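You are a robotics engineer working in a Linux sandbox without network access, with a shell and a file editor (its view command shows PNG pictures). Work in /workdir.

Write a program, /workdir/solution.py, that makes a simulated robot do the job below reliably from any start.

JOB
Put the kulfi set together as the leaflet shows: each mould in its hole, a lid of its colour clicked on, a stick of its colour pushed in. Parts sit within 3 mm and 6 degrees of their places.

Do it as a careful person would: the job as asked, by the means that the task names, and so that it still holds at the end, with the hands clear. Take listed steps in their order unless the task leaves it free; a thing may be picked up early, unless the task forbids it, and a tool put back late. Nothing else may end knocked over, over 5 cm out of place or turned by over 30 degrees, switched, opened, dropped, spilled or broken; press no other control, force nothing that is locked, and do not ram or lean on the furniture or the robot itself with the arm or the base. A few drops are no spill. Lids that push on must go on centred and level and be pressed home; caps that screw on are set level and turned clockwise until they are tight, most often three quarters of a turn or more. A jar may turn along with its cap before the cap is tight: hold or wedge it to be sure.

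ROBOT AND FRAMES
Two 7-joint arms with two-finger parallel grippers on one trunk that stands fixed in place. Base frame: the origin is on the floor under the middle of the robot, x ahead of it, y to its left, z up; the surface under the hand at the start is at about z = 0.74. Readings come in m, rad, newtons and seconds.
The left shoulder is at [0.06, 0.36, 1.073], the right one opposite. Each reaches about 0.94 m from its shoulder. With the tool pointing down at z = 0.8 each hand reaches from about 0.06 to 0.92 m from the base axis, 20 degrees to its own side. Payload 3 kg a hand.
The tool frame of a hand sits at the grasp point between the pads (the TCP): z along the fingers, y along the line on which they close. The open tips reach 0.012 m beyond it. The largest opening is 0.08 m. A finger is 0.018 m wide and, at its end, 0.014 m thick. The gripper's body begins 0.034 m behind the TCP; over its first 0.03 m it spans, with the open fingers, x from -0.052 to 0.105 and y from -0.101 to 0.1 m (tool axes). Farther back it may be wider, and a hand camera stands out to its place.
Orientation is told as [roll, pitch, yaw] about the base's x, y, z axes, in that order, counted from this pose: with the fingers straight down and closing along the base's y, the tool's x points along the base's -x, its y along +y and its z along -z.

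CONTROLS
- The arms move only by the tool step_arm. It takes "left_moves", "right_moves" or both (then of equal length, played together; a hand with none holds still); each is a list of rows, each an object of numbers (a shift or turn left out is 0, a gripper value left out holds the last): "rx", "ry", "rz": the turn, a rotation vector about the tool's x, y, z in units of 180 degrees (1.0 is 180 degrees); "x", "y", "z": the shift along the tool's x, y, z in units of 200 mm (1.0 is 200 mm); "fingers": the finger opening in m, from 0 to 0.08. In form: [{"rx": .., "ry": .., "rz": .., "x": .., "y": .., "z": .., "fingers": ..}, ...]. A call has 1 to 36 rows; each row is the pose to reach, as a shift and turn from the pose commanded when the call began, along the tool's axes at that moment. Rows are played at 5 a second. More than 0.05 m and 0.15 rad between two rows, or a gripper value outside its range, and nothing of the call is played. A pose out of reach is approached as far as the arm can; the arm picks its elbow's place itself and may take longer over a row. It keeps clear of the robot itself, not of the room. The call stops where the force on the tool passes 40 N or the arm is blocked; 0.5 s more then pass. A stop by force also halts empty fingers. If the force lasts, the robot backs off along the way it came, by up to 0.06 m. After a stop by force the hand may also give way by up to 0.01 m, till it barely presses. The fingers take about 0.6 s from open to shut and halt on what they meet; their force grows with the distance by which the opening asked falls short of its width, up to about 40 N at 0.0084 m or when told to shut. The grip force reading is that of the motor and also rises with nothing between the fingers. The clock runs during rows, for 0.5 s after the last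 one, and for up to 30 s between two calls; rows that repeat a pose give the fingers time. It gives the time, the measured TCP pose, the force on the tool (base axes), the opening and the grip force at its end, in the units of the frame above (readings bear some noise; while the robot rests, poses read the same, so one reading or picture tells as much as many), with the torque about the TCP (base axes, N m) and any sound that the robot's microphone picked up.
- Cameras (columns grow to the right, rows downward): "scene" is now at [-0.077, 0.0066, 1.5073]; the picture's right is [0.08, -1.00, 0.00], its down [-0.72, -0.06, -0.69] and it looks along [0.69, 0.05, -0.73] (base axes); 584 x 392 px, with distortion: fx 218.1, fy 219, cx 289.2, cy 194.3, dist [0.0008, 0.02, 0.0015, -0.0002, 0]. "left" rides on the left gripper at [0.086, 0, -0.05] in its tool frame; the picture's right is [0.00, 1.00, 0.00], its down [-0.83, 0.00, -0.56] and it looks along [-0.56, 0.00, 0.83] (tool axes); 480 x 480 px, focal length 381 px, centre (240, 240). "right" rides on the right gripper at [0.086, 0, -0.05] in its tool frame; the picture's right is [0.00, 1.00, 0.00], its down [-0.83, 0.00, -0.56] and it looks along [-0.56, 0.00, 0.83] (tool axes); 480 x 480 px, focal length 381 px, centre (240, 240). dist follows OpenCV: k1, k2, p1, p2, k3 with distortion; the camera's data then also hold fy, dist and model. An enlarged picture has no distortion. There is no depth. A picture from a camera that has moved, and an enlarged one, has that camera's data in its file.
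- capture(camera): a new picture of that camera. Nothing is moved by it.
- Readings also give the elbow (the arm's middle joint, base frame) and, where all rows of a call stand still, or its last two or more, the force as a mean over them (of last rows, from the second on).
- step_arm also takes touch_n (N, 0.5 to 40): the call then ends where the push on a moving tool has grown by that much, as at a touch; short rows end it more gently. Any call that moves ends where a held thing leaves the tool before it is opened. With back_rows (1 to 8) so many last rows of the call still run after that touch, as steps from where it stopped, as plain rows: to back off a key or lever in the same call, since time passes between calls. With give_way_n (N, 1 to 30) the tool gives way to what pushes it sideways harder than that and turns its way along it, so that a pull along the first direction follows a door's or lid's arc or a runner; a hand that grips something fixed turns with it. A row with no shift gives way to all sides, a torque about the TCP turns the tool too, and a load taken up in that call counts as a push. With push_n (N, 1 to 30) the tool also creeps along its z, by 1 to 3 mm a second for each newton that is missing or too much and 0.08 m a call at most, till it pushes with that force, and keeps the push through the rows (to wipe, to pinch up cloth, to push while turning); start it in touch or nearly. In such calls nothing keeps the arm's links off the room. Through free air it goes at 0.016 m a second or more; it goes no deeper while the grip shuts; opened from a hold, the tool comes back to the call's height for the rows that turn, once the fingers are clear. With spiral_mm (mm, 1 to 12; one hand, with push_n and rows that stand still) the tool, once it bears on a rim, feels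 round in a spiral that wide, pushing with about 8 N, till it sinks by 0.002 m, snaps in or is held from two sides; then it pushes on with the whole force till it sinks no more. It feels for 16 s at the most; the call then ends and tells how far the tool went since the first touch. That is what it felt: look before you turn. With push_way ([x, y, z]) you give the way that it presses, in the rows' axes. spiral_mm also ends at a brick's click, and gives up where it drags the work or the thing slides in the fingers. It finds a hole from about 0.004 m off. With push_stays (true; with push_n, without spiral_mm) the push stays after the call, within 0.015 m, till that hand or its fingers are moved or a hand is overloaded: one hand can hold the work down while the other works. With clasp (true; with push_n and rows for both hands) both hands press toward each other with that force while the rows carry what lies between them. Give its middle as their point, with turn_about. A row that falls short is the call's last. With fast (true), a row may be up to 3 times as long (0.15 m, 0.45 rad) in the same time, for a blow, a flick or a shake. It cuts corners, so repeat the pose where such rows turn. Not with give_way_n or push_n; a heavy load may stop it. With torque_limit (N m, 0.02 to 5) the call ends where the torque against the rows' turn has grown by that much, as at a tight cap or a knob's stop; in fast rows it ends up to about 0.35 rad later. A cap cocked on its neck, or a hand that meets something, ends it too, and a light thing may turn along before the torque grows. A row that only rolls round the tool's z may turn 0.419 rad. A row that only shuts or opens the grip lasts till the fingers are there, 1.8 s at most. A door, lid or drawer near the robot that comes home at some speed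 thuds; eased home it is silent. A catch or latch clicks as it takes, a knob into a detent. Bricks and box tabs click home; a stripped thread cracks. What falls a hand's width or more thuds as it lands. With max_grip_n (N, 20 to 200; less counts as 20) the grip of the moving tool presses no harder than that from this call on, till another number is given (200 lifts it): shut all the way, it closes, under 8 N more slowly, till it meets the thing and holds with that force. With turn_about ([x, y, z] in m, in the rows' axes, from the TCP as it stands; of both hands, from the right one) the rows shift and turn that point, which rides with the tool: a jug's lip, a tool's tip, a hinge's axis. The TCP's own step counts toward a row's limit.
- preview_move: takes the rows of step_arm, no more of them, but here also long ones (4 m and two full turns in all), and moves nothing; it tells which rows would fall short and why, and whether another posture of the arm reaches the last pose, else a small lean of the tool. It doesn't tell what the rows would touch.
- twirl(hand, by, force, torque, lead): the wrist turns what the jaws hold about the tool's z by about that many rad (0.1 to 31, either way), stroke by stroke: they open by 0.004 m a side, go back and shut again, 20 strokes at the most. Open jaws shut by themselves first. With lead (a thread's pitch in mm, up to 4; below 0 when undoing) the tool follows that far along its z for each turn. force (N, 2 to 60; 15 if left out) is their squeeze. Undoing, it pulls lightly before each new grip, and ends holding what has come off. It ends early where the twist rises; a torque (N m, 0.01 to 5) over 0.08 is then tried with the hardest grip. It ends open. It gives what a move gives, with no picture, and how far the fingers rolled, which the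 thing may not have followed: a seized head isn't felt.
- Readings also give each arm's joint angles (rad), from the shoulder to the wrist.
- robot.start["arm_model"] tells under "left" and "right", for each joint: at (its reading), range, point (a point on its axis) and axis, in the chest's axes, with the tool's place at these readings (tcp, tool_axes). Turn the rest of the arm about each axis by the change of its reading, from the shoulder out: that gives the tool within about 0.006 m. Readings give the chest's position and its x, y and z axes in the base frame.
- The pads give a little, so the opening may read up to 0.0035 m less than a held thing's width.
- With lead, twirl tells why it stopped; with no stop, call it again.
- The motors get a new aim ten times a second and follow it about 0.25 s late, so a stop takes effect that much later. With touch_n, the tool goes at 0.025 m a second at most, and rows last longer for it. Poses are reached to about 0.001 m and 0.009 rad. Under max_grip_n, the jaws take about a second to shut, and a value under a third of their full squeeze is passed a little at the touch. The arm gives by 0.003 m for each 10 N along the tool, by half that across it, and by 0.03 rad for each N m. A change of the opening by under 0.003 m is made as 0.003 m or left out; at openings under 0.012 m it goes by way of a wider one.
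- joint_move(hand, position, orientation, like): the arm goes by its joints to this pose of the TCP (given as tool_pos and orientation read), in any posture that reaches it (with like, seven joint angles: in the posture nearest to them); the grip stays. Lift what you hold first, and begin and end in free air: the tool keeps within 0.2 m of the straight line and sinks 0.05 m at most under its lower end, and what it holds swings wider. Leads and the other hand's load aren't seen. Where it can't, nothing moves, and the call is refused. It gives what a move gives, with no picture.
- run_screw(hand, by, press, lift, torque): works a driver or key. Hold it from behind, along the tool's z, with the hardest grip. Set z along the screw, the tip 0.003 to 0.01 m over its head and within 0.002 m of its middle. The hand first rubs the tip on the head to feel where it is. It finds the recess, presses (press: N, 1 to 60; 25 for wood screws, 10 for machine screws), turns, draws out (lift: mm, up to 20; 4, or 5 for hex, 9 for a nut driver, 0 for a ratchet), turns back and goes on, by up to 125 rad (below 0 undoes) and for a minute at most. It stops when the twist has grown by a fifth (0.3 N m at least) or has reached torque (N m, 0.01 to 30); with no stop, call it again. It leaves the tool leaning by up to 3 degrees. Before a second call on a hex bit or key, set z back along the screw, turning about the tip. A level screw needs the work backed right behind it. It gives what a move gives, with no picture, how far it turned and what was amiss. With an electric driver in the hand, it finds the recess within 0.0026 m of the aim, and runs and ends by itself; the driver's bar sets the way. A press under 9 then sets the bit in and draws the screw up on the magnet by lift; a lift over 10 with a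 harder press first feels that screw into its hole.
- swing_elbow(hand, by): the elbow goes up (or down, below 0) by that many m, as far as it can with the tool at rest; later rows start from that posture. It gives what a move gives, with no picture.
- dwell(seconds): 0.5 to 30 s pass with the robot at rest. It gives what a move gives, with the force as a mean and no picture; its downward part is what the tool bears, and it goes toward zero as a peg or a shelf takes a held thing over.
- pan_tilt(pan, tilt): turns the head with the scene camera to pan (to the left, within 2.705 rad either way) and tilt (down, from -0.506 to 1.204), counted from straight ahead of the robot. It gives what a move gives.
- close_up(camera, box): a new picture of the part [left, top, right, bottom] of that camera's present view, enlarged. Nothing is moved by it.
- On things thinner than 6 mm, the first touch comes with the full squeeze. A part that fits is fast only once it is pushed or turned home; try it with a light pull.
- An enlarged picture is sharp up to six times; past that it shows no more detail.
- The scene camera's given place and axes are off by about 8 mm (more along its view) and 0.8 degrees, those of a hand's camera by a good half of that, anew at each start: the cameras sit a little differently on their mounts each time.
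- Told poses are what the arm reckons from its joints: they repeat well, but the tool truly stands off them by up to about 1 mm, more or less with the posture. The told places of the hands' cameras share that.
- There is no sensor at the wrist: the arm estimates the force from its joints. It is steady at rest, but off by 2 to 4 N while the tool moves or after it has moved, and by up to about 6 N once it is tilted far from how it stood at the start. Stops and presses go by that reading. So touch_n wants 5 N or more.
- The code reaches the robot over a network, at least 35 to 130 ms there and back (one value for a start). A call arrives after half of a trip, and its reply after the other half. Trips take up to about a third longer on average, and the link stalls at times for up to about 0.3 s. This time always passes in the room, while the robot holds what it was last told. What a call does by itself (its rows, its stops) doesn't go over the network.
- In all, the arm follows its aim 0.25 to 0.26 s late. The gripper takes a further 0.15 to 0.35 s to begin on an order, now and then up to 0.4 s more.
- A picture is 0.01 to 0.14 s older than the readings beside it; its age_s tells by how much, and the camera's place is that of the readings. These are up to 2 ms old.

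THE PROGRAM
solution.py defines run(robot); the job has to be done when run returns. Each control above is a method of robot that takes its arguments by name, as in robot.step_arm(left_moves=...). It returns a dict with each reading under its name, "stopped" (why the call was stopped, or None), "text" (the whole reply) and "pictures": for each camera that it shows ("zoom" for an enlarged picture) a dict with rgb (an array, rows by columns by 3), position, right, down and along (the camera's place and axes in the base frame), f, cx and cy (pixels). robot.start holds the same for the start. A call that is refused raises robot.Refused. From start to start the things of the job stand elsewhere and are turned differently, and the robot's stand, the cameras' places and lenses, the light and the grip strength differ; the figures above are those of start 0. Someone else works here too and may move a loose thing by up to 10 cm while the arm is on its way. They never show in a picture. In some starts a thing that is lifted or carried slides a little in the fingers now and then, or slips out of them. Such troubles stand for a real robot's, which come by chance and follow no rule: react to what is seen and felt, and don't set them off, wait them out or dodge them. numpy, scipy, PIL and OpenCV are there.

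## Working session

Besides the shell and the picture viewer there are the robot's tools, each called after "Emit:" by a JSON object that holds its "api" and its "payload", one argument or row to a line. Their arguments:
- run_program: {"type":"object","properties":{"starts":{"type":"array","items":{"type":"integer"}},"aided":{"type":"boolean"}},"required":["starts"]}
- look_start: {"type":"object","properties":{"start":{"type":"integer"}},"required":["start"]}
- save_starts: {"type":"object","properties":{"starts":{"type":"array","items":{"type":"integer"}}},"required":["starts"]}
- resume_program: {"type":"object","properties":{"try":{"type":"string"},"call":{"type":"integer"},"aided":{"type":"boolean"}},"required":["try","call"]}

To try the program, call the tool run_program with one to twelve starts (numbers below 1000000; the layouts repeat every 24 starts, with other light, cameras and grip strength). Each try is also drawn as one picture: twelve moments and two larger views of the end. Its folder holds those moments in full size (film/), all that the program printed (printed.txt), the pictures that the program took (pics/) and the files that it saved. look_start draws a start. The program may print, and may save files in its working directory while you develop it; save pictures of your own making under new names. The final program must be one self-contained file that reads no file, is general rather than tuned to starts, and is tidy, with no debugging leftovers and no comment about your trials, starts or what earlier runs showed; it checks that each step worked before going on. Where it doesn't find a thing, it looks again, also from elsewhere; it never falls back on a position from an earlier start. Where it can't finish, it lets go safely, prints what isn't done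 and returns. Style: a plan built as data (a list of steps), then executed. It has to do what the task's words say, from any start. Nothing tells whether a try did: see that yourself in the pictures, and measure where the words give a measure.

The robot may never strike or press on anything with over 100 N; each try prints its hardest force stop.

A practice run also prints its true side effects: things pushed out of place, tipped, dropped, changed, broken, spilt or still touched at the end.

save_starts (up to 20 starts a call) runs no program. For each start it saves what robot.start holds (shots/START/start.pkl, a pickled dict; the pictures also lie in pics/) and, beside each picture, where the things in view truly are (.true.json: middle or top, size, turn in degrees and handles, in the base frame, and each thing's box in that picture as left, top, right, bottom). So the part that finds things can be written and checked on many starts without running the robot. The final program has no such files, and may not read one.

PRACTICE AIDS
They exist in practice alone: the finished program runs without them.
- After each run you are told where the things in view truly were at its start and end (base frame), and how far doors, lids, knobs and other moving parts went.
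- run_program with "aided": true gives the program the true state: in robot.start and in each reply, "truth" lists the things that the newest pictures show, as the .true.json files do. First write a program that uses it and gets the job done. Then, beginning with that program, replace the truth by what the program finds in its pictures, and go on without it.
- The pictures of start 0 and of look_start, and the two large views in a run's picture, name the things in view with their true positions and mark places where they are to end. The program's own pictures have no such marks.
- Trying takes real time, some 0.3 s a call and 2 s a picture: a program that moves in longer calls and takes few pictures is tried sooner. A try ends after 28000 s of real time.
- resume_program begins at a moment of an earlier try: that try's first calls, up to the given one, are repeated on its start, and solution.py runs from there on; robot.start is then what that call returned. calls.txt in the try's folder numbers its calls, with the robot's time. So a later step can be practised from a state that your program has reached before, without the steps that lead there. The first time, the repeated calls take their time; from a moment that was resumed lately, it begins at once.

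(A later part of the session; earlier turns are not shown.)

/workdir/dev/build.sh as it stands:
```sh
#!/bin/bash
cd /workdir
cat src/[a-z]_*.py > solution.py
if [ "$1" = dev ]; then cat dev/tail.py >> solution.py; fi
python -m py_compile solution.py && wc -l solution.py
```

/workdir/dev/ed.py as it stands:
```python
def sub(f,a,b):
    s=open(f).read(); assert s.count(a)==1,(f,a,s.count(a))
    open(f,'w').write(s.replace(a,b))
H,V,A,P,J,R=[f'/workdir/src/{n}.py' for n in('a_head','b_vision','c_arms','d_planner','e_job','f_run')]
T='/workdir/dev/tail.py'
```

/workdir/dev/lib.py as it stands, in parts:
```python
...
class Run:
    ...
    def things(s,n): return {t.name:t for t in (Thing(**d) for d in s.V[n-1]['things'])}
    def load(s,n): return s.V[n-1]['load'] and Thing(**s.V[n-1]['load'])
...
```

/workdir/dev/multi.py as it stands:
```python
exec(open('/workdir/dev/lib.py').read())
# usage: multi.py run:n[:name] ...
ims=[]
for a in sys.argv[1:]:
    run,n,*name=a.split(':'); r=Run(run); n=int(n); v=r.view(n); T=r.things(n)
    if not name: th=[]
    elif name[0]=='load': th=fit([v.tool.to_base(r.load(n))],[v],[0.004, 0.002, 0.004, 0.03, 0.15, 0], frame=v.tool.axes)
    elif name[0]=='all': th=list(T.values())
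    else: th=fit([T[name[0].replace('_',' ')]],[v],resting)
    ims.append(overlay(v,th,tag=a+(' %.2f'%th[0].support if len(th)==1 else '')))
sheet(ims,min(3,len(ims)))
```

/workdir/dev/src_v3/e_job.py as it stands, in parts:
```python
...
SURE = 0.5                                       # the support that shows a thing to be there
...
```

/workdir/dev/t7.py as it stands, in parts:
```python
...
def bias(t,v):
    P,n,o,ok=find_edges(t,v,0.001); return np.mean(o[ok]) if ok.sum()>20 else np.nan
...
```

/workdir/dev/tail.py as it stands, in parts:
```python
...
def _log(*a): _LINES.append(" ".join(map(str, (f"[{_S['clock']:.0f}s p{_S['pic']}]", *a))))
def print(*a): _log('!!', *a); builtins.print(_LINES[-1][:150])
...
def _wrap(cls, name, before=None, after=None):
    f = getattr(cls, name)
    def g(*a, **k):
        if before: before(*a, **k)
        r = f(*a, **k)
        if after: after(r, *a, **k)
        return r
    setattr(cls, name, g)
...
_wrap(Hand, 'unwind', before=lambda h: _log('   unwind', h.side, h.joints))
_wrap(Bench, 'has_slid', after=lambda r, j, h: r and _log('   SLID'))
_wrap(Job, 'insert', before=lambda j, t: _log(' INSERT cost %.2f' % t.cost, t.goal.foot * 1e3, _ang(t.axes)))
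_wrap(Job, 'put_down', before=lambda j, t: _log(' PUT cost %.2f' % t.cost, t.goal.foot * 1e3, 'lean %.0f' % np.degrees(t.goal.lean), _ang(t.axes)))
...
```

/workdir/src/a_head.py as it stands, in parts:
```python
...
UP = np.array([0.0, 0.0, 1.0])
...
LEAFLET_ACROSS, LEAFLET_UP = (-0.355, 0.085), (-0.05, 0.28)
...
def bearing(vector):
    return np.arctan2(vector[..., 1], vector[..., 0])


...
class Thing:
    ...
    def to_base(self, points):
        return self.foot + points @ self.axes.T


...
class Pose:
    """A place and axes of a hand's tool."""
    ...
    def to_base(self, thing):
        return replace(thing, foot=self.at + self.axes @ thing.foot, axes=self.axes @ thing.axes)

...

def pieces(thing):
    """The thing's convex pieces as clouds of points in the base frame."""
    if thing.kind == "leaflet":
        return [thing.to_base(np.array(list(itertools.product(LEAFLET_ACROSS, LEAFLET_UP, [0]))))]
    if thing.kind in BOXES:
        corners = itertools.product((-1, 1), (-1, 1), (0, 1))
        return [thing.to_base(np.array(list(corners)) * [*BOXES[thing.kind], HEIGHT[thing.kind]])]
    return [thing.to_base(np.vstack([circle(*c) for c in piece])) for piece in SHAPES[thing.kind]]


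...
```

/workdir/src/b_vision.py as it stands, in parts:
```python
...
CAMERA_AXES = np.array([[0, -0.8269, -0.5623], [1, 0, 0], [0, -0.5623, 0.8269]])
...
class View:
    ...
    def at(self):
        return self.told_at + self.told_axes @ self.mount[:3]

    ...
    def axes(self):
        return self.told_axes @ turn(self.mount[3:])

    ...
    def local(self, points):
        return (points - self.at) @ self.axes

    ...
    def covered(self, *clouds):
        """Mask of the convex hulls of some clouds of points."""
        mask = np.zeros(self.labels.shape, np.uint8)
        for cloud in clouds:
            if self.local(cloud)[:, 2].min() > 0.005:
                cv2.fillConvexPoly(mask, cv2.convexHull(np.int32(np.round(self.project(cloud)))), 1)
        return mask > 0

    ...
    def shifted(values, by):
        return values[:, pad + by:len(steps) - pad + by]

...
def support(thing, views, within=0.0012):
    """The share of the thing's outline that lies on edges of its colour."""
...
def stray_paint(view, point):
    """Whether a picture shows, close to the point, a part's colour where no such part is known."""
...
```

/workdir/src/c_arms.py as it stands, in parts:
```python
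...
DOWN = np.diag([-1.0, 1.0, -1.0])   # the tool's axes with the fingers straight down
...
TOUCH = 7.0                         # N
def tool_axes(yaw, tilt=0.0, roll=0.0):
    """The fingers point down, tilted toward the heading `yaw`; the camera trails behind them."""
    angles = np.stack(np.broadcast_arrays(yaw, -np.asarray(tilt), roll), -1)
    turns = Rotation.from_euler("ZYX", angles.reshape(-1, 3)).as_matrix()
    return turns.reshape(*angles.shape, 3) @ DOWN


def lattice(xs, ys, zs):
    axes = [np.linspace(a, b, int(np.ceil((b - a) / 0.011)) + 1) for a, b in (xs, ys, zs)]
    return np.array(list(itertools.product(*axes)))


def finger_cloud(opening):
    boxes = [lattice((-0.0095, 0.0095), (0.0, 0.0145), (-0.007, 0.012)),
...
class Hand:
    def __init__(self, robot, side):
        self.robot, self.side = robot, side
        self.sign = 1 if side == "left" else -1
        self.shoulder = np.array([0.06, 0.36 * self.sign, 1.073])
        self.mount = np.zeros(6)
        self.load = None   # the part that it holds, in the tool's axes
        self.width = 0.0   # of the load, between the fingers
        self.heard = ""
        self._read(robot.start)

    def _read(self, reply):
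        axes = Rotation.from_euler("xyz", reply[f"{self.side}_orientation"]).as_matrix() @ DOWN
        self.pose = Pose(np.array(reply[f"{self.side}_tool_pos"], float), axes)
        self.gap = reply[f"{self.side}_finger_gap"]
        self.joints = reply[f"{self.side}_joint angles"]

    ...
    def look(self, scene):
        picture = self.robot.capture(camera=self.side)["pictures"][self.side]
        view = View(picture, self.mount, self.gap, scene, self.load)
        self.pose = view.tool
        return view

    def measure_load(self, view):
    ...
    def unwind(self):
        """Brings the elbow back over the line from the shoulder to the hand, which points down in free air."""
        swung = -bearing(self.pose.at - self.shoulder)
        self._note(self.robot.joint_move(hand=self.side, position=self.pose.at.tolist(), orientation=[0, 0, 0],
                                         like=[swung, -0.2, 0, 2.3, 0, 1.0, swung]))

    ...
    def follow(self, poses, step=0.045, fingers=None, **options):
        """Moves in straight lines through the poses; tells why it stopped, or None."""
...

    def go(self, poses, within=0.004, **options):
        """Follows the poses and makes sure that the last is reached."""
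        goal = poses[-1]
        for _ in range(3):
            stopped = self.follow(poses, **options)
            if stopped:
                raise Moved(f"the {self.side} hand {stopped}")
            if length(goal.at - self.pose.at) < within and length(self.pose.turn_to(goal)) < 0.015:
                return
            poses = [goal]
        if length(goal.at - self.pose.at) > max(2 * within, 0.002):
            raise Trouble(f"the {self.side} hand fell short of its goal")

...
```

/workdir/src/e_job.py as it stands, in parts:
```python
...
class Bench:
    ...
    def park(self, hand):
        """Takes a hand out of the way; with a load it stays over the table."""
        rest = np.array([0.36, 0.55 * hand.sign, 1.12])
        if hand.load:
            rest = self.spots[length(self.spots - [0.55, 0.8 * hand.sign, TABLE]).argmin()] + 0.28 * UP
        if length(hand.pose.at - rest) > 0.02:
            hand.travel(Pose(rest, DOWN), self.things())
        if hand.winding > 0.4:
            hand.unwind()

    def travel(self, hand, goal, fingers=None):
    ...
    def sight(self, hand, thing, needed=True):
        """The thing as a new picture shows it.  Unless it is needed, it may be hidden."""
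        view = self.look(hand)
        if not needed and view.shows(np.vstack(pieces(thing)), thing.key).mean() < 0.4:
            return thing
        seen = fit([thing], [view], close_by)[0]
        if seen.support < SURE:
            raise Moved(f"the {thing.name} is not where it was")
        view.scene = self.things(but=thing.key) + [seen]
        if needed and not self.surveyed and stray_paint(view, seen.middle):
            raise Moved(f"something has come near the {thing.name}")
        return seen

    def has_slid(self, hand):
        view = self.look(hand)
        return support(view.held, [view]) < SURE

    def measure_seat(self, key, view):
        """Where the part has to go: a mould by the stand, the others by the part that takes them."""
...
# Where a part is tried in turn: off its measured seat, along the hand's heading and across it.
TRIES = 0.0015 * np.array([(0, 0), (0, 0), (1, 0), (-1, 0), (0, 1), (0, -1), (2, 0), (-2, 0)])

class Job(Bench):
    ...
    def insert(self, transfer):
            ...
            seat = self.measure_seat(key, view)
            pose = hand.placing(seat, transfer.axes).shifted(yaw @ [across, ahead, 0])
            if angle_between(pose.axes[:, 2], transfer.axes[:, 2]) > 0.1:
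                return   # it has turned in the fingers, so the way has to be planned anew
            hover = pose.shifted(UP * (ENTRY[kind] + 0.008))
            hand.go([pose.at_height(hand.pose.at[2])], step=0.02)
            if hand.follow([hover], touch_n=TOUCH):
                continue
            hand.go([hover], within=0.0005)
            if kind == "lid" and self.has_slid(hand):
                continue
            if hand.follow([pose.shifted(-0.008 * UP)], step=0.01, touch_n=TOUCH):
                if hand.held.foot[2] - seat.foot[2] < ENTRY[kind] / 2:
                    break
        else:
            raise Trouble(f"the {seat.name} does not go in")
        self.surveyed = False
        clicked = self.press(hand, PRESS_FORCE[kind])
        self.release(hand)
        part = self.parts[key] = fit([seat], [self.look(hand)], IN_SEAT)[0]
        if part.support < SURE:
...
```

```bash
cd /workdir && ls shots | head -30; python - <<'EOF'
exec(open('/workdir/dev/lib.py').read())
np.set_printoptions(precision=4)
for d in sorted(glob.glob('shots/*'),key=lambda s:int(s.split('/')[1]))[:11]:
    s=pickle.load(open(d+'/start.pkl','rb'))
    for side in ('left','right'):
        p=s['pictures'][side]; ax=Rotation.from_euler('xyz',s[side+'_orientation']).as_matrix()@DOWN
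        print(d,side,(np.array(p['position'])-s[side+'_tool_pos'])@ax*1e3,(ax.T@np.array([p[k] for k in('right','down','along')]).T-CAMERA_AXES).ravel().round(3),p['f'])
EOF
sed -n 200,215p runs/019_start10/calls.txt | cut -c1-250
```

```text
0
1
10
11
12
13
14
15
16
17
18
19
2
20
21
22
23
3
4
5
6
7
8
9
shots/0 left [ 87.    0.4 -50.1] [-0.  0.  0.  0.  0. -0.  0.  0.  0.] 381.4
shots/0 right [ 86.7003  -0.7732 -50.7267] [ 0.001  0.    -0.001 -0.     0.001  0.     0.    -0.001 -0.   ] 381.4
shots/1 left [ 86.9   0.6 -49.8] [ 0.002 -0.     0.     0.     0.003  0.     0.002  0.     0.   ] 381.4
shots/1 right [ 87.199   -0.5744 -50.8   ] [ 0.003 -0.     0.    -0.     0.003 -0.     0.002  0.     0.   ] 381.4
shots/2 left [ 87.   -0.6 -49.3] [ 0.     0.    -0.001  0.     0.001 -0.001  0.001 -0.001 -0.   ] 381.4
shots/2 right [ 85.5  -1.2 -51. ] [ 0.001  0.    -0.     0.     0.002 -0.001  0.001 -0.    -0.   ] 381.4
shots/3 left [ 87.4002  -0.0252 -49.7   ] [-0.001  0.    -0.     0.     0.    -0.001  0.001 -0.    -0.   ] 381.4
shots/3 right [ 86.602   -0.9268 -50.9   ] [-0.    -0.    -0.     0.     0.    -0.001  0.001 -0.     0.   ] 381.4
shots/4 left [ 85.8994  -0.6    -49.6283] [ 0.     0.    -0.001  0.    -0.     0.001 -0.001 -0.001 -0.   ] 381.4
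shots/4 right [ 85.0992   0.2666 -50.9015] [-0.    -0.001  0.001  0.    -0.001  0.001 -0.001  0.001  0.001] 381.4
shots/5 left [ 85.5022   1.029  -49.5   ] [ 0.    -0.     0.     0.    -0.001  0.001 -0.001  0.     0.   ] 381.4
shots/5 right [ 87.0982   0.9742 -50.6   ] [-0.001 -0.     0.001  0.    -0.001  0.001 -0.001  0.001  0.001] 381.4
shots/6 left [ 85.1004   0.7    -49.8703] [ 0.    -0.001  0.002  0.     0.     0.001 -0.     0.002  0.001] 381.4
shots/6 right [ 86.7   0.9 -50.9] [ 0.001 -0.001  0.001  0.     0.001  0.     0.     0.001  0.001] 381.4
shots/7 left [ 86.0953  -1.2454 -49.5026] [-0. -0.  0.  0. -0.  0. -0.  0.  0.] 381.4
shots/7 right [ 85.0963  -0.7681 -51.1719] [-0.001 -0.001  0.001  0.    -0.    -0.001  0.001  0.001  0.001] 381.4
shots/8 left [ 85.4496   1.0005 -49.746 ] [-0.    -0.     0.001  0.    -0.    -0.     0.     0.001  0.   ] 381.4
shots/8 right [ 87.5527   0.5769 -51.0365] [ 0.    -0.001  0.001  0.     0.001 -0.001  0.001  0.001  0.001] 381.4
shots/9 left [ 85.1   0.4 -49.6] [ 0.002 -0.001  0.001  0.     0.001  0.001 -0.     0.001  0.001] 381.4
shots/9 right [ 86.5   1.  -50.7] [ 0.002  0.    -0.     0.     0.001  0.002 -0.    -0.    -0.   ] 381.4
shots/10 left [ 85.0984   0.8702 -49.6   ] [-0.001 -0.001  0.001 -0.    -0.002 -0.    -0.001  0.001  0.001] 381.4
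shots/10 right [ 88.9   1.  -49.6] [-0.    -0.001  0.001  0.    -0.001  0.001 -0.001  0.001  0.001] 381.4
200 319.4 s step_arm
201 320.2 s step_arm
202 323.1 s step_arm
203 324.6 s step_arm
204 325.8 s step_arm
205 326.8 s step_arm
206 326.8 s capture
207 327.8 s joint_move
208 330.9 s step_arm
209 331.0 s capture
210 331.9 s step_arm
211 334.6 s step_arm
212 334.6 s capture
213 336.7 s step_arm
214 336.8 s capture
215 338.4 s step_arm
```

```bash
cd /workdir && cat src/a_head.py src/b_vision.py src/c_arms.py > solution.py && cat >> solution.py <<'EOF'

def run(robot):
    np.set_printoptions(precision=2, suppress=True)
    for side in ("right", "left"):
        h = Hand(robot, side)
        def show(reply, p):
            ax = Rotation.from_euler('xyz', reply[side + '_orientation']).as_matrix() @ DOWN
            told = np.array([p[k] for k in ('right', 'down', 'along')]).T
            print(side, (np.array(p['position']) - reply[side + '_tool_pos']) @ ax * 1e3, Rotation.from_matrix(ax.T @ told @ CAMERA_AXES.T).as_rotvec() * 1e3)
        show(robot.start, robot.start['pictures'][side])
        for x, y, z, yaw, tilt in [(0.5, 0.35, 1.05, 0, 0), (0.6, 0.3, 1.05, -50, 0), (0.7, 0.3, 1.05, -90, 20), (0.5, 0.45, 1.1, 40, -20), (0.4, 0.5, 1.1, 0, 0)]:
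            h.go([Pose(np.array([x, y * h.sign, z]), tool_axes(np.radians(yaw * h.sign), np.radians(tilt)))])
            before = h.pose.at.copy()
            c = robot.capture(camera=side)
            d = robot.dwell(seconds=1)
            show(d, c['pictures'][side])
            print('     settle', (np.array(d[side + '_tool_pos']) - before) * 1e3)
        print(list(c), c['text'][:400])
EOF
```

```text
(no output)
```

Emit:
{"api": "run_program", "payload": {
  "starts": [10],
  "aided": true
}}

```text
start 10: the program ran to its end; ended at 40 s after 30 calls; force stops 0; side effects: none; picture: runs/020_start10/film.png
truly, at the start (base frame, m): kulfi stand middle [0.726, 0.085, 0.765], turned -11.0 degrees; red mould middle [0.628, 0.444, 0.78], turned 178.0 degrees; red stick middle [0.499, 0.083, 0.791], turned -93.0 degrees; yellow mould middle [0.589, 0.364, 0.78], turned 114.0 degrees; yellow stick middle [0.507, 0.218, 0.791], turned -93.0 degrees; green mould middle [0.773, 0.23, 0.78], turned -126.0 degrees; green stick middle [0.497, 0.038, 0.791], turned -93.0 degrees; blue mould middle [0.68, 0.281, 0.78], turned -150.0 degrees; blue stick middle [0.502, 0.128, 0.791], turned -93.0 degrees; pink mould middle [0.773, 0.339, 0.78], turned -173.0 degrees; pink stick middle [0.494, -0.007, 0.791], turned -93.0 degrees; purple mould middle [0.497, 0.369, 0.78], turned 74.0 degrees; purple stick middle [0.505, 0.173, 0.791], turned -93.0 degrees; red lid middle [0.704, -0.144, 0.749], turned -1.0 degrees; yellow lid middle [0.554, -0.314, 0.749], turned 135.0 degrees; green lid middle [0.617, -0.136, 0.749], turned -128.0 degrees
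truly, at the end (base frame, m): kulfi stand middle [0.726, 0.085, 0.765], turned -11.0 degrees; red mould middle [0.628, 0.444, 0.78], turned 178.0 degrees; red stick middle [0.499, 0.083, 0.791], turned -93.0 degrees; yellow mould middle [0.589, 0.364, 0.78], turned 114.0 degrees; yellow stick middle [0.507, 0.218, 0.791], turned -93.0 degrees; green mould middle [0.773, 0.23, 0.78], turned -126.0 degrees; green stick middle [0.497, 0.038, 0.791], turned -93.0 degrees; blue mould middle [0.68, 0.281, 0.78], turned -150.0 degrees; blue stick middle [0.502, 0.128, 0.791], turned -93.0 degrees; pink mould middle [0.773, 0.339, 0.78], turned -173.0 degrees; pink stick middle [0.494, -0.007, 0.791], turned -93.0 degrees; purple mould middle [0.497, 0.369, 0.78], turned 74.0 degrees; purple stick middle [0.505, 0.173, 0.791], turned -93.0 degrees; red lid middle [0.704, -0.144, 0.749], turned -1.0 degrees; yellow lid middle [0.554, -0.314, 0.749], turned 135.0 degrees; green lid middle [0.617, -0.136, 0.749], turned -128.0 degrees
right [ 88.9   1.  -49.6] [-0.94  1.58  0.19]
right [ 88.8   1.3 -49.5] [-1.09  1.72  0.38]
     settle [0.1 0.  0. ]
right [ 87.82   1.64 -49.23] [-2.33 -1.42  1.47]
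     settle [0.1 0.  0.3]
right [ 86.9    0.46 -48.96] [-2.02 -1.1   0.88]
     settle [-0.1  0.3  0.4]
right [ 89.56  -0.05 -48.82] [-0.6   2.12  0.01]
     settle [ 0.5  0.1 -0.1]
right [ 88.81   0.96 -49.48] [-0.59  0.92 -0.08]
     settle [0.  0.1 0. ]
['stopped', 'text', 'taken', 'truth', 'pictures'] taken
left [ 85.1    0.87 -49.6 ] [-0.77  1.72  1.5 ]
left [ 85.6    1.27 -49.6 ] [0.98 1.72 1.81]
     settle [ 0.  -0.3 -0.1]
left [ 85.68   1.45 -49.42] [1.16 2.34 4.82]
     settle [-0.1  0.3 -0.2]
left [ 87.67   1.58 -49.35] [1.95 0.43 1.2 ]
     settle [-0.3  0.   0.2]
left [ 84.72   0.37 -49.91] [-1.39  0.11 -3.28]
     settle [ 0.3 -0.1  0. ]
left [ 85.7    1.2  -49.48] [-0.88  0.92  2.87]
     settle [-0.1  0.2  0.3]
['stopped', 'text', 'taken', 'truth', 'pictures'] taken
```

```bash
cd /workdir && cat > /tmp/e7.py <<'EOF'
exec(open('/workdir/dev/ed.py').read())
sub(A,'''        self.heard = ""
        self._read(robot.start)
''','''        self.heard = ""
        self.bias = Pose(np.zeros(3), np.eye(3))   # from the pose that is read to that of the last picture
        self._read(robot.start)
''')
sub(A,'''        self.pose = Pose(np.array(reply[f"{self.side}_tool_pos"], float), axes)
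''','''        self.reading = Pose(np.array(reply[f"{self.side}_tool_pos"], float), axes)
        self.pose = Pose(self.reading.at + self.bias.at, self.bias.axes @ axes)
''')
sub(A,'''        self.pose = view.tool
''','''        self.pose = view.tool
        self.bias = Pose(self.pose.at - self.reading.at, self.pose.axes @ self.reading.axes.T)
''')
sub(J,'''            hand.go([hover], within=0.0005)
            if kind == "lid" and self.has_slid(hand):
                continue
            if hand.follow([pose.shifted(-0.008 * UP)], step=0.01, touch_n=TOUCH):
''','''            view = self.look(hand)
            if kind == "lid" and support(view.held, [view]) < SURE:
                continue   # it has slid on the way down
            if hand.follow([hover, hover, pose.shifted(-0.008 * UP)], step=0.01, touch_n=TOUCH):
''')
sub(J,'''    def has_slid(self, hand):
        view = self.look(hand)
        return support(view.held, [view]) < SURE

''','')
sub(J,'''TRIES = 0.0015 * np.array([(0, 0), (0, 0), (1, 0), (-1, 0), (0, 1), (0, -1), (2, 0), (-2, 0)])''',
'''TRIES = 0.001 * np.array([(0, 0), (0, 0), (-1, 0), (1, 0), (0, 1), (0, -1), (-2, 0), (2, 0)])''')
sub(A,'''    def go(self, poses, within=0.004, **options):''','''    def go(self, poses, **options):''')
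sub(A,'''< within and''','''< 0.004 and''')
sub(A,'''> max(2 * within, 0.002):''','''> 0.008:''')
sub(T,'''_wrap(Bench, 'has_slid', after=lambda r, j, h: r and _log('   SLID'))
''','''def _fo(r, h, poses, **k):
    if len(poses) == 3 and k.get('touch_n'): _log('   servo hover', (_S['from'] - poses[0].at) * 1e3, 'end', (h.pose.at - poses[2].at)[:2] * 1e3)
_wrap(Hand, 'follow', before=lambda h, *a, **k: _S.update({'from': h.pose.at}), after=_fo)
''')
EOF
python /tmp/e7.py; grep -n "within" src/c_arms.py src/e_job.py; dev/build.sh dev; grep -n -B3 -A25 "p25\] PICK blue lid" runs/019_start10/log.txt | cut -c1-160
```

```text
1791 solution.py
12-[95s p24]    sight white stand sup 0.87 shift [0.2 0.  0. ] err[0.2 1.4 0.1]
13-[102s p24]    stop touch 7.0 heard None z 0.7906 F [0.7, -0.3, -3.3] gap 0.0332
14-[105s p25]    sight white stand sup 0.94 shift [-0.   1.2  0.4] err[-0.1  1.5  0.4]
15:[105s p25] PICK blue lid right cost 1.70 w 50 at [834.7 -76.7 740. ] lean 0 yaw 170 tilt -20
16-[112s p25]    unwind left [0.084, -0.757, -0.527, 2.531, -0.37, 1.312, -0.22]
17-[121s p26] !! clear the lids away from the stand: something has come near the blue lid
18-[142s p31]    unwind right [0.169, -0.778, -0.597, 2.519, -0.421, 1.332, -0.178]
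19-[148s p32]    unwind right [0.251, -0.817, -0.654, 2.512, -0.475, 1.36, -0.127]
20-[151s p33]    unwind right [0.25, -0.817, -0.653, 2.513, -0.475, 1.36, -0.127]
21-[154s p34]    unwind right [0.25, -0.817, -0.653, 2.513, -0.473, 1.36, -0.127]
22-[158s p35]    unwind right [0.25, -0.817, -0.653, 2.513, -0.473, 1.358, -0.129]
23-[161s p36] FIND ALL
24-[161s p36]    found; weak [('green stick', 0.63), ('pink stick', 0.55)] missing [] home 0
25-[161s p36] PICK blue lid right cost 1.62 w 50 at [834.6 -76.6 740. ] lean 0 yaw 170 tilt -20
26-[175s p37]    sight blue lid sup 0.92 shift [-0.3 -0.7  1.4] 
27-[182s p38]    sight blue lid sup 0.94 shift [ 0.3  0.1 -0.6] 
28-[183s p39]    sight blue lid sup 0.94 shift [0.2 0.1 0.1] 
29-[188s p40]    load sup 0.92 moved 1.0 foot [-5.8  0.2 14.1] axis [19.4  0.1] 
30-[188s p40]  PUT cost 1.24 [ 660. -320.  740.] lean 0 yaw 50 tilt -20
31-[193s p41]    load sup 0.91 moved 0.1 foot [-5.7  0.3 14. ] axis [19.2 -0. ] 
32-[196s p41]    stop stopped in row 2 (right hand): the held thing left the tool; the commanded pose is now the measured one 7.0 heard None z 0.8237 F [0.7, -1
33-[196s p41] !! clear the lids away from the stand: the blue lid slipped out of the fingers
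34-[214s p46]    unwind right [0.614, -1.086, -0.857, 2.475, -0.73, 1.564, 0.126]
35-[220s p47]    unwind right [0.264, -0.824, -0.665, 2.512, -0.482, 1.36, -0.117]
36-[223s p48]    unwind right [0.265, -0.824, -0.665, 2.512, -0.48, 1.36, -0.117]
37-[226s p49]    unwind right [0.264, -0.824, -0.665, 2.512, -0.482, 1.36, -0.117]
38-[230s p50]    unwind right [0.264, -0.824, -0.665, 2.512, -0.48, 1.36, -0.117]
39-[233s p51] FIND ALL
40-[233s p51]    found; weak [] missing [] home 0
```

```bash
cd /workdir && python dev/multi.py 019_start10:26:all 019_start10:40:load 019_start10:41:load
```

```text
(no output)
```

View /workdir/dev/v.png

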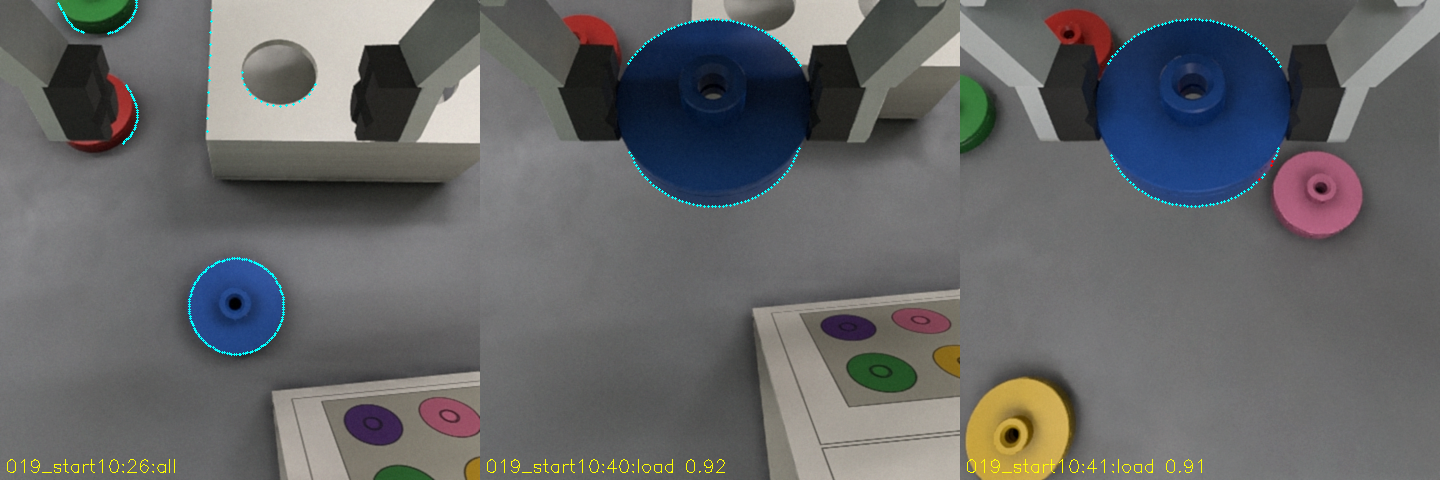

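```bash
cd /workdir && python - <<'EOF'
import pickle
s=pickle.load(open('shots/0/start.pkl','rb'))
for side in('left','right'):
    m=s['arm_model'][side]
    print(side)
    for j in (m['joints'] if isinstance(m,dict) else m): print('  ',j)
EOF
cat runs/019_start*/log.txt | grep unwind | awk '{print $4}' | sort | uniq -c; cat runs/019_start{6,7}/log.txt | grep unwind | head -30
```

```text
left
      8 left
     91 right
[92s p22]    unwind left [0.051, -0.745, -0.503, 2.534, -0.349, 1.3, -0.239]
[724s p147]    unwind left [-0.024, -0.719, -0.452, 2.538, -0.305, 1.285, -0.284]Traceback (most recent call last):
  File "<stdin>", line 6, in <module>
KeyError: 'joints'
```

```bash
cd /workdir && python - <<'EOF'
import pickle
s=pickle.load(open('shots/0/start.pkl','rb'))
for side in('left','right'):
    m=s['arm_model'][side]
    print(side, m)
EOF
for k in 1 8 9 10; do echo $k; grep unwind runs/019_start$k/log.txt | head -8; done
```

```text
left {'at': [-0.00995, -0.22829, 0.07749, 2.4953, 0.02286, 0.87424, 0.05079], 'range': [[-2.86234, 2.86234], [-1.72788, 1.72788], [-2.86234, 2.86234], [0.10472, 3.03687], [-2.86234, 2.86234], [-0.57596, 3.12414], [-3.64774, 2.07694]], 'point': [[0.06, 0.36, 0.0], [0.06, 0.36, 0.0], [-0.0115, 0.3593, 0.3078], [0.0687, 0.3537, 0.3264], [0.4155, 0.3341, 0.1432], [0.4155, 0.3341, 0.1432], [0.5034, 0.3296, 0.0362]], 'axis': [[0.0, 0.0, -1.0], [-0.0099, 1.0, 0.0], [0.2263, 0.0022, -0.9741], [0.0655, 0.9977, 0.0175], [-0.7659, 0.039, 0.6418], [0.0509, 0.9987, 0.0], [0.0002, 0.0, 1.0]], 'slides': [False, False, False, False, False, False, False], 'tcp': [0.5034, 0.3296, -0.0638], 'tool_axes': [[-1.0, 0.0001, 0.0002], [0.0001, 1.0, 0.0], [-0.0002, 0.0, -1.0]]}
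right {'at': [0.51924, -0.06877, 0.09128, 2.2232, 0.0082, 0.98803, 0.6072], 'range': [[-2.86234, 2.86234], [-1.72788, 1.72788], [-2.86234, 2.86234], [0.10472, 3.03687], [-2.86234, 2.86234], [-0.57596, 3.12414], [-3.64774, 2.07694]], 'point': [[0.06, -0.36, 0.0], [0.06, -0.36, 0.0], [0.0412, -0.3708, 0.3153], [0.1086, -0.3236, 0.3209], [0.4089, -0.1146, 0.178], [0.4089, -0.1146, 0.178], [0.4811, -0.0645, 0.0709]], 'axis': [[0.0, 0.0, 1.0], [-0.4963, 0.8682, 0.0], [-0.0596, -0.0341, 0.9976], [-0.5732, 0.8194, -0.0063], [0.6856, 0.4754, -0.5514], [-0.5695, 0.822, 0.0006], [-0.0013, -0.0001, -1.0]], 'slides': [False, False, False, False, False, False, False], 'tcp': [0.4809, -0.0645, -0.0291], 'tool_axes': [[-1.0, 0.0013, 0.0013], [0.0013, 1.0, -0.0001], [-0.0013, -0.0001, -1.0]]}
1
[288s p61]    unwind left [-0.033, -0.714, -0.442, 2.536, -0.295, 1.279, -0.295]
8
[4s p0]    unwind right [-0.03, -0.717, -0.445, 2.536, -0.297, 1.285, -0.286]
[8s p1]    unwind right [0.25, -0.833, -0.651, 2.52, -0.473, 1.367, -0.119]
[11s p2]    unwind right [0.248, -0.831, -0.649, 2.52, -0.473, 1.365, -0.12]
[15s p3]    unwind right [0.248, -0.831, -0.649, 2.52, -0.473, 1.365, -0.12]
[19s p4]    unwind right [0.248, -0.831, -0.649, 2.52, -0.471, 1.365, -0.12]
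[65s p16]    unwind right [-0.084, -0.689, -0.405, 2.534, -0.262, 1.269, -0.328]
[70s p17]    unwind right [0.258, -0.831, -0.66, 2.52, -0.485, 1.358, -0.113]
[73s p18]    unwind right [0.257, -0.827, -0.66, 2.52, -0.483, 1.358, -0.115]
9
[93s p22]    unwind left [0.028, -0.738, -0.487, 2.534, -0.335, 1.3, -0.251]
10
[4s p0]    unwind right [0.113, -0.766, -0.557, 2.531, -0.387, 1.316, -0.206]
[8s p1]    unwind right [0.248, -0.831, -0.653, 2.52, -0.476, 1.363, -0.12]
[11s p2]    unwind right [0.248, -0.829, -0.651, 2.52, -0.475, 1.363, -0.122]
[14s p3]    unwind right [0.246, -0.831, -0.651, 2.52, -0.475, 1.363, -0.122]
[18s p4]    unwind right [0.248, -0.829, -0.651, 2.52, -0.475, 1.361, -0.122]
[112s p25]    unwind left [0.084, -0.757, -0.527, 2.531, -0.37, 1.312, -0.22]
[142s p31]    unwind right [0.169, -0.778, -0.597, 2.519, -0.421, 1.332, -0.178]
[148s p32]    unwind right [0.251, -0.817, -0.654, 2.512, -0.475, 1.36, -0.127]
```

```bash
cd /workdir && cat > /tmp/e8.py <<'EOF'
exec(open('/workdir/dev/ed.py').read())
sub(A,"swung = -bearing(self.pose.at - self.shoulder)","swung = -self.sign * bearing(self.pose.at - self.shoulder)")
sub(J,'''        if hand.winding > 0.4:
            hand.unwind()
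''','''            if hand.winding > 0.4:
                hand.unwind()
''')
sub(H,'''        return [thing.to_base(np.array(list(itertools.product(LEAFLET_ACROSS, LEAFLET_UP, [0]))))]
''','''        return [thing.to_base(lattice(LEAFLET_ACROSS, LEAFLET_UP, (0, 0)))]
''')
lat='''def lattice(xs, ys, zs):
    axes = [np.linspace(a, b, int(np.ceil((b - a) / 0.011)) + 1) for a, b in (xs, ys, zs)]
    return np.array(list(itertools.product(*axes)))


'''
sub(A,lat,'')
sub(H,'def pieces(thing):','''def lattice(*spans):
    """Points that fill a box."""
    axes = [np.linspace(a, b, int(np.ceil((b - a) / 0.011)) + 1) for a, b in spans]
    return np.stack(np.meshgrid(*axes, indexing="ij"), -1).reshape(-1, 3)


def pieces(thing):''')
sub(V,'''        """Mask of the convex hulls of some clouds of points."""''','''        """Mask of the convex hulls of some clouds of points, as far as they are before the camera."""''')
sub(V,'''            if self.local(cloud)[:, 2].min() > 0.005:
                cv2''','''            cloud = cloud[self.local(cloud)[:, 2] > 0.01]
            if len(cloud):
                cv2''')
EOF
python /tmp/e8.py; dev/build.sh dev; python - <<'EOF'
exec(open('/workdir/dev/lib.py').read())
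r=Run('019_start10'); v=r.view(26); print(stray_paint(v,r.things(26)['blue lid'].middle))
EOF
```

```text
1793 solution.py
False
```

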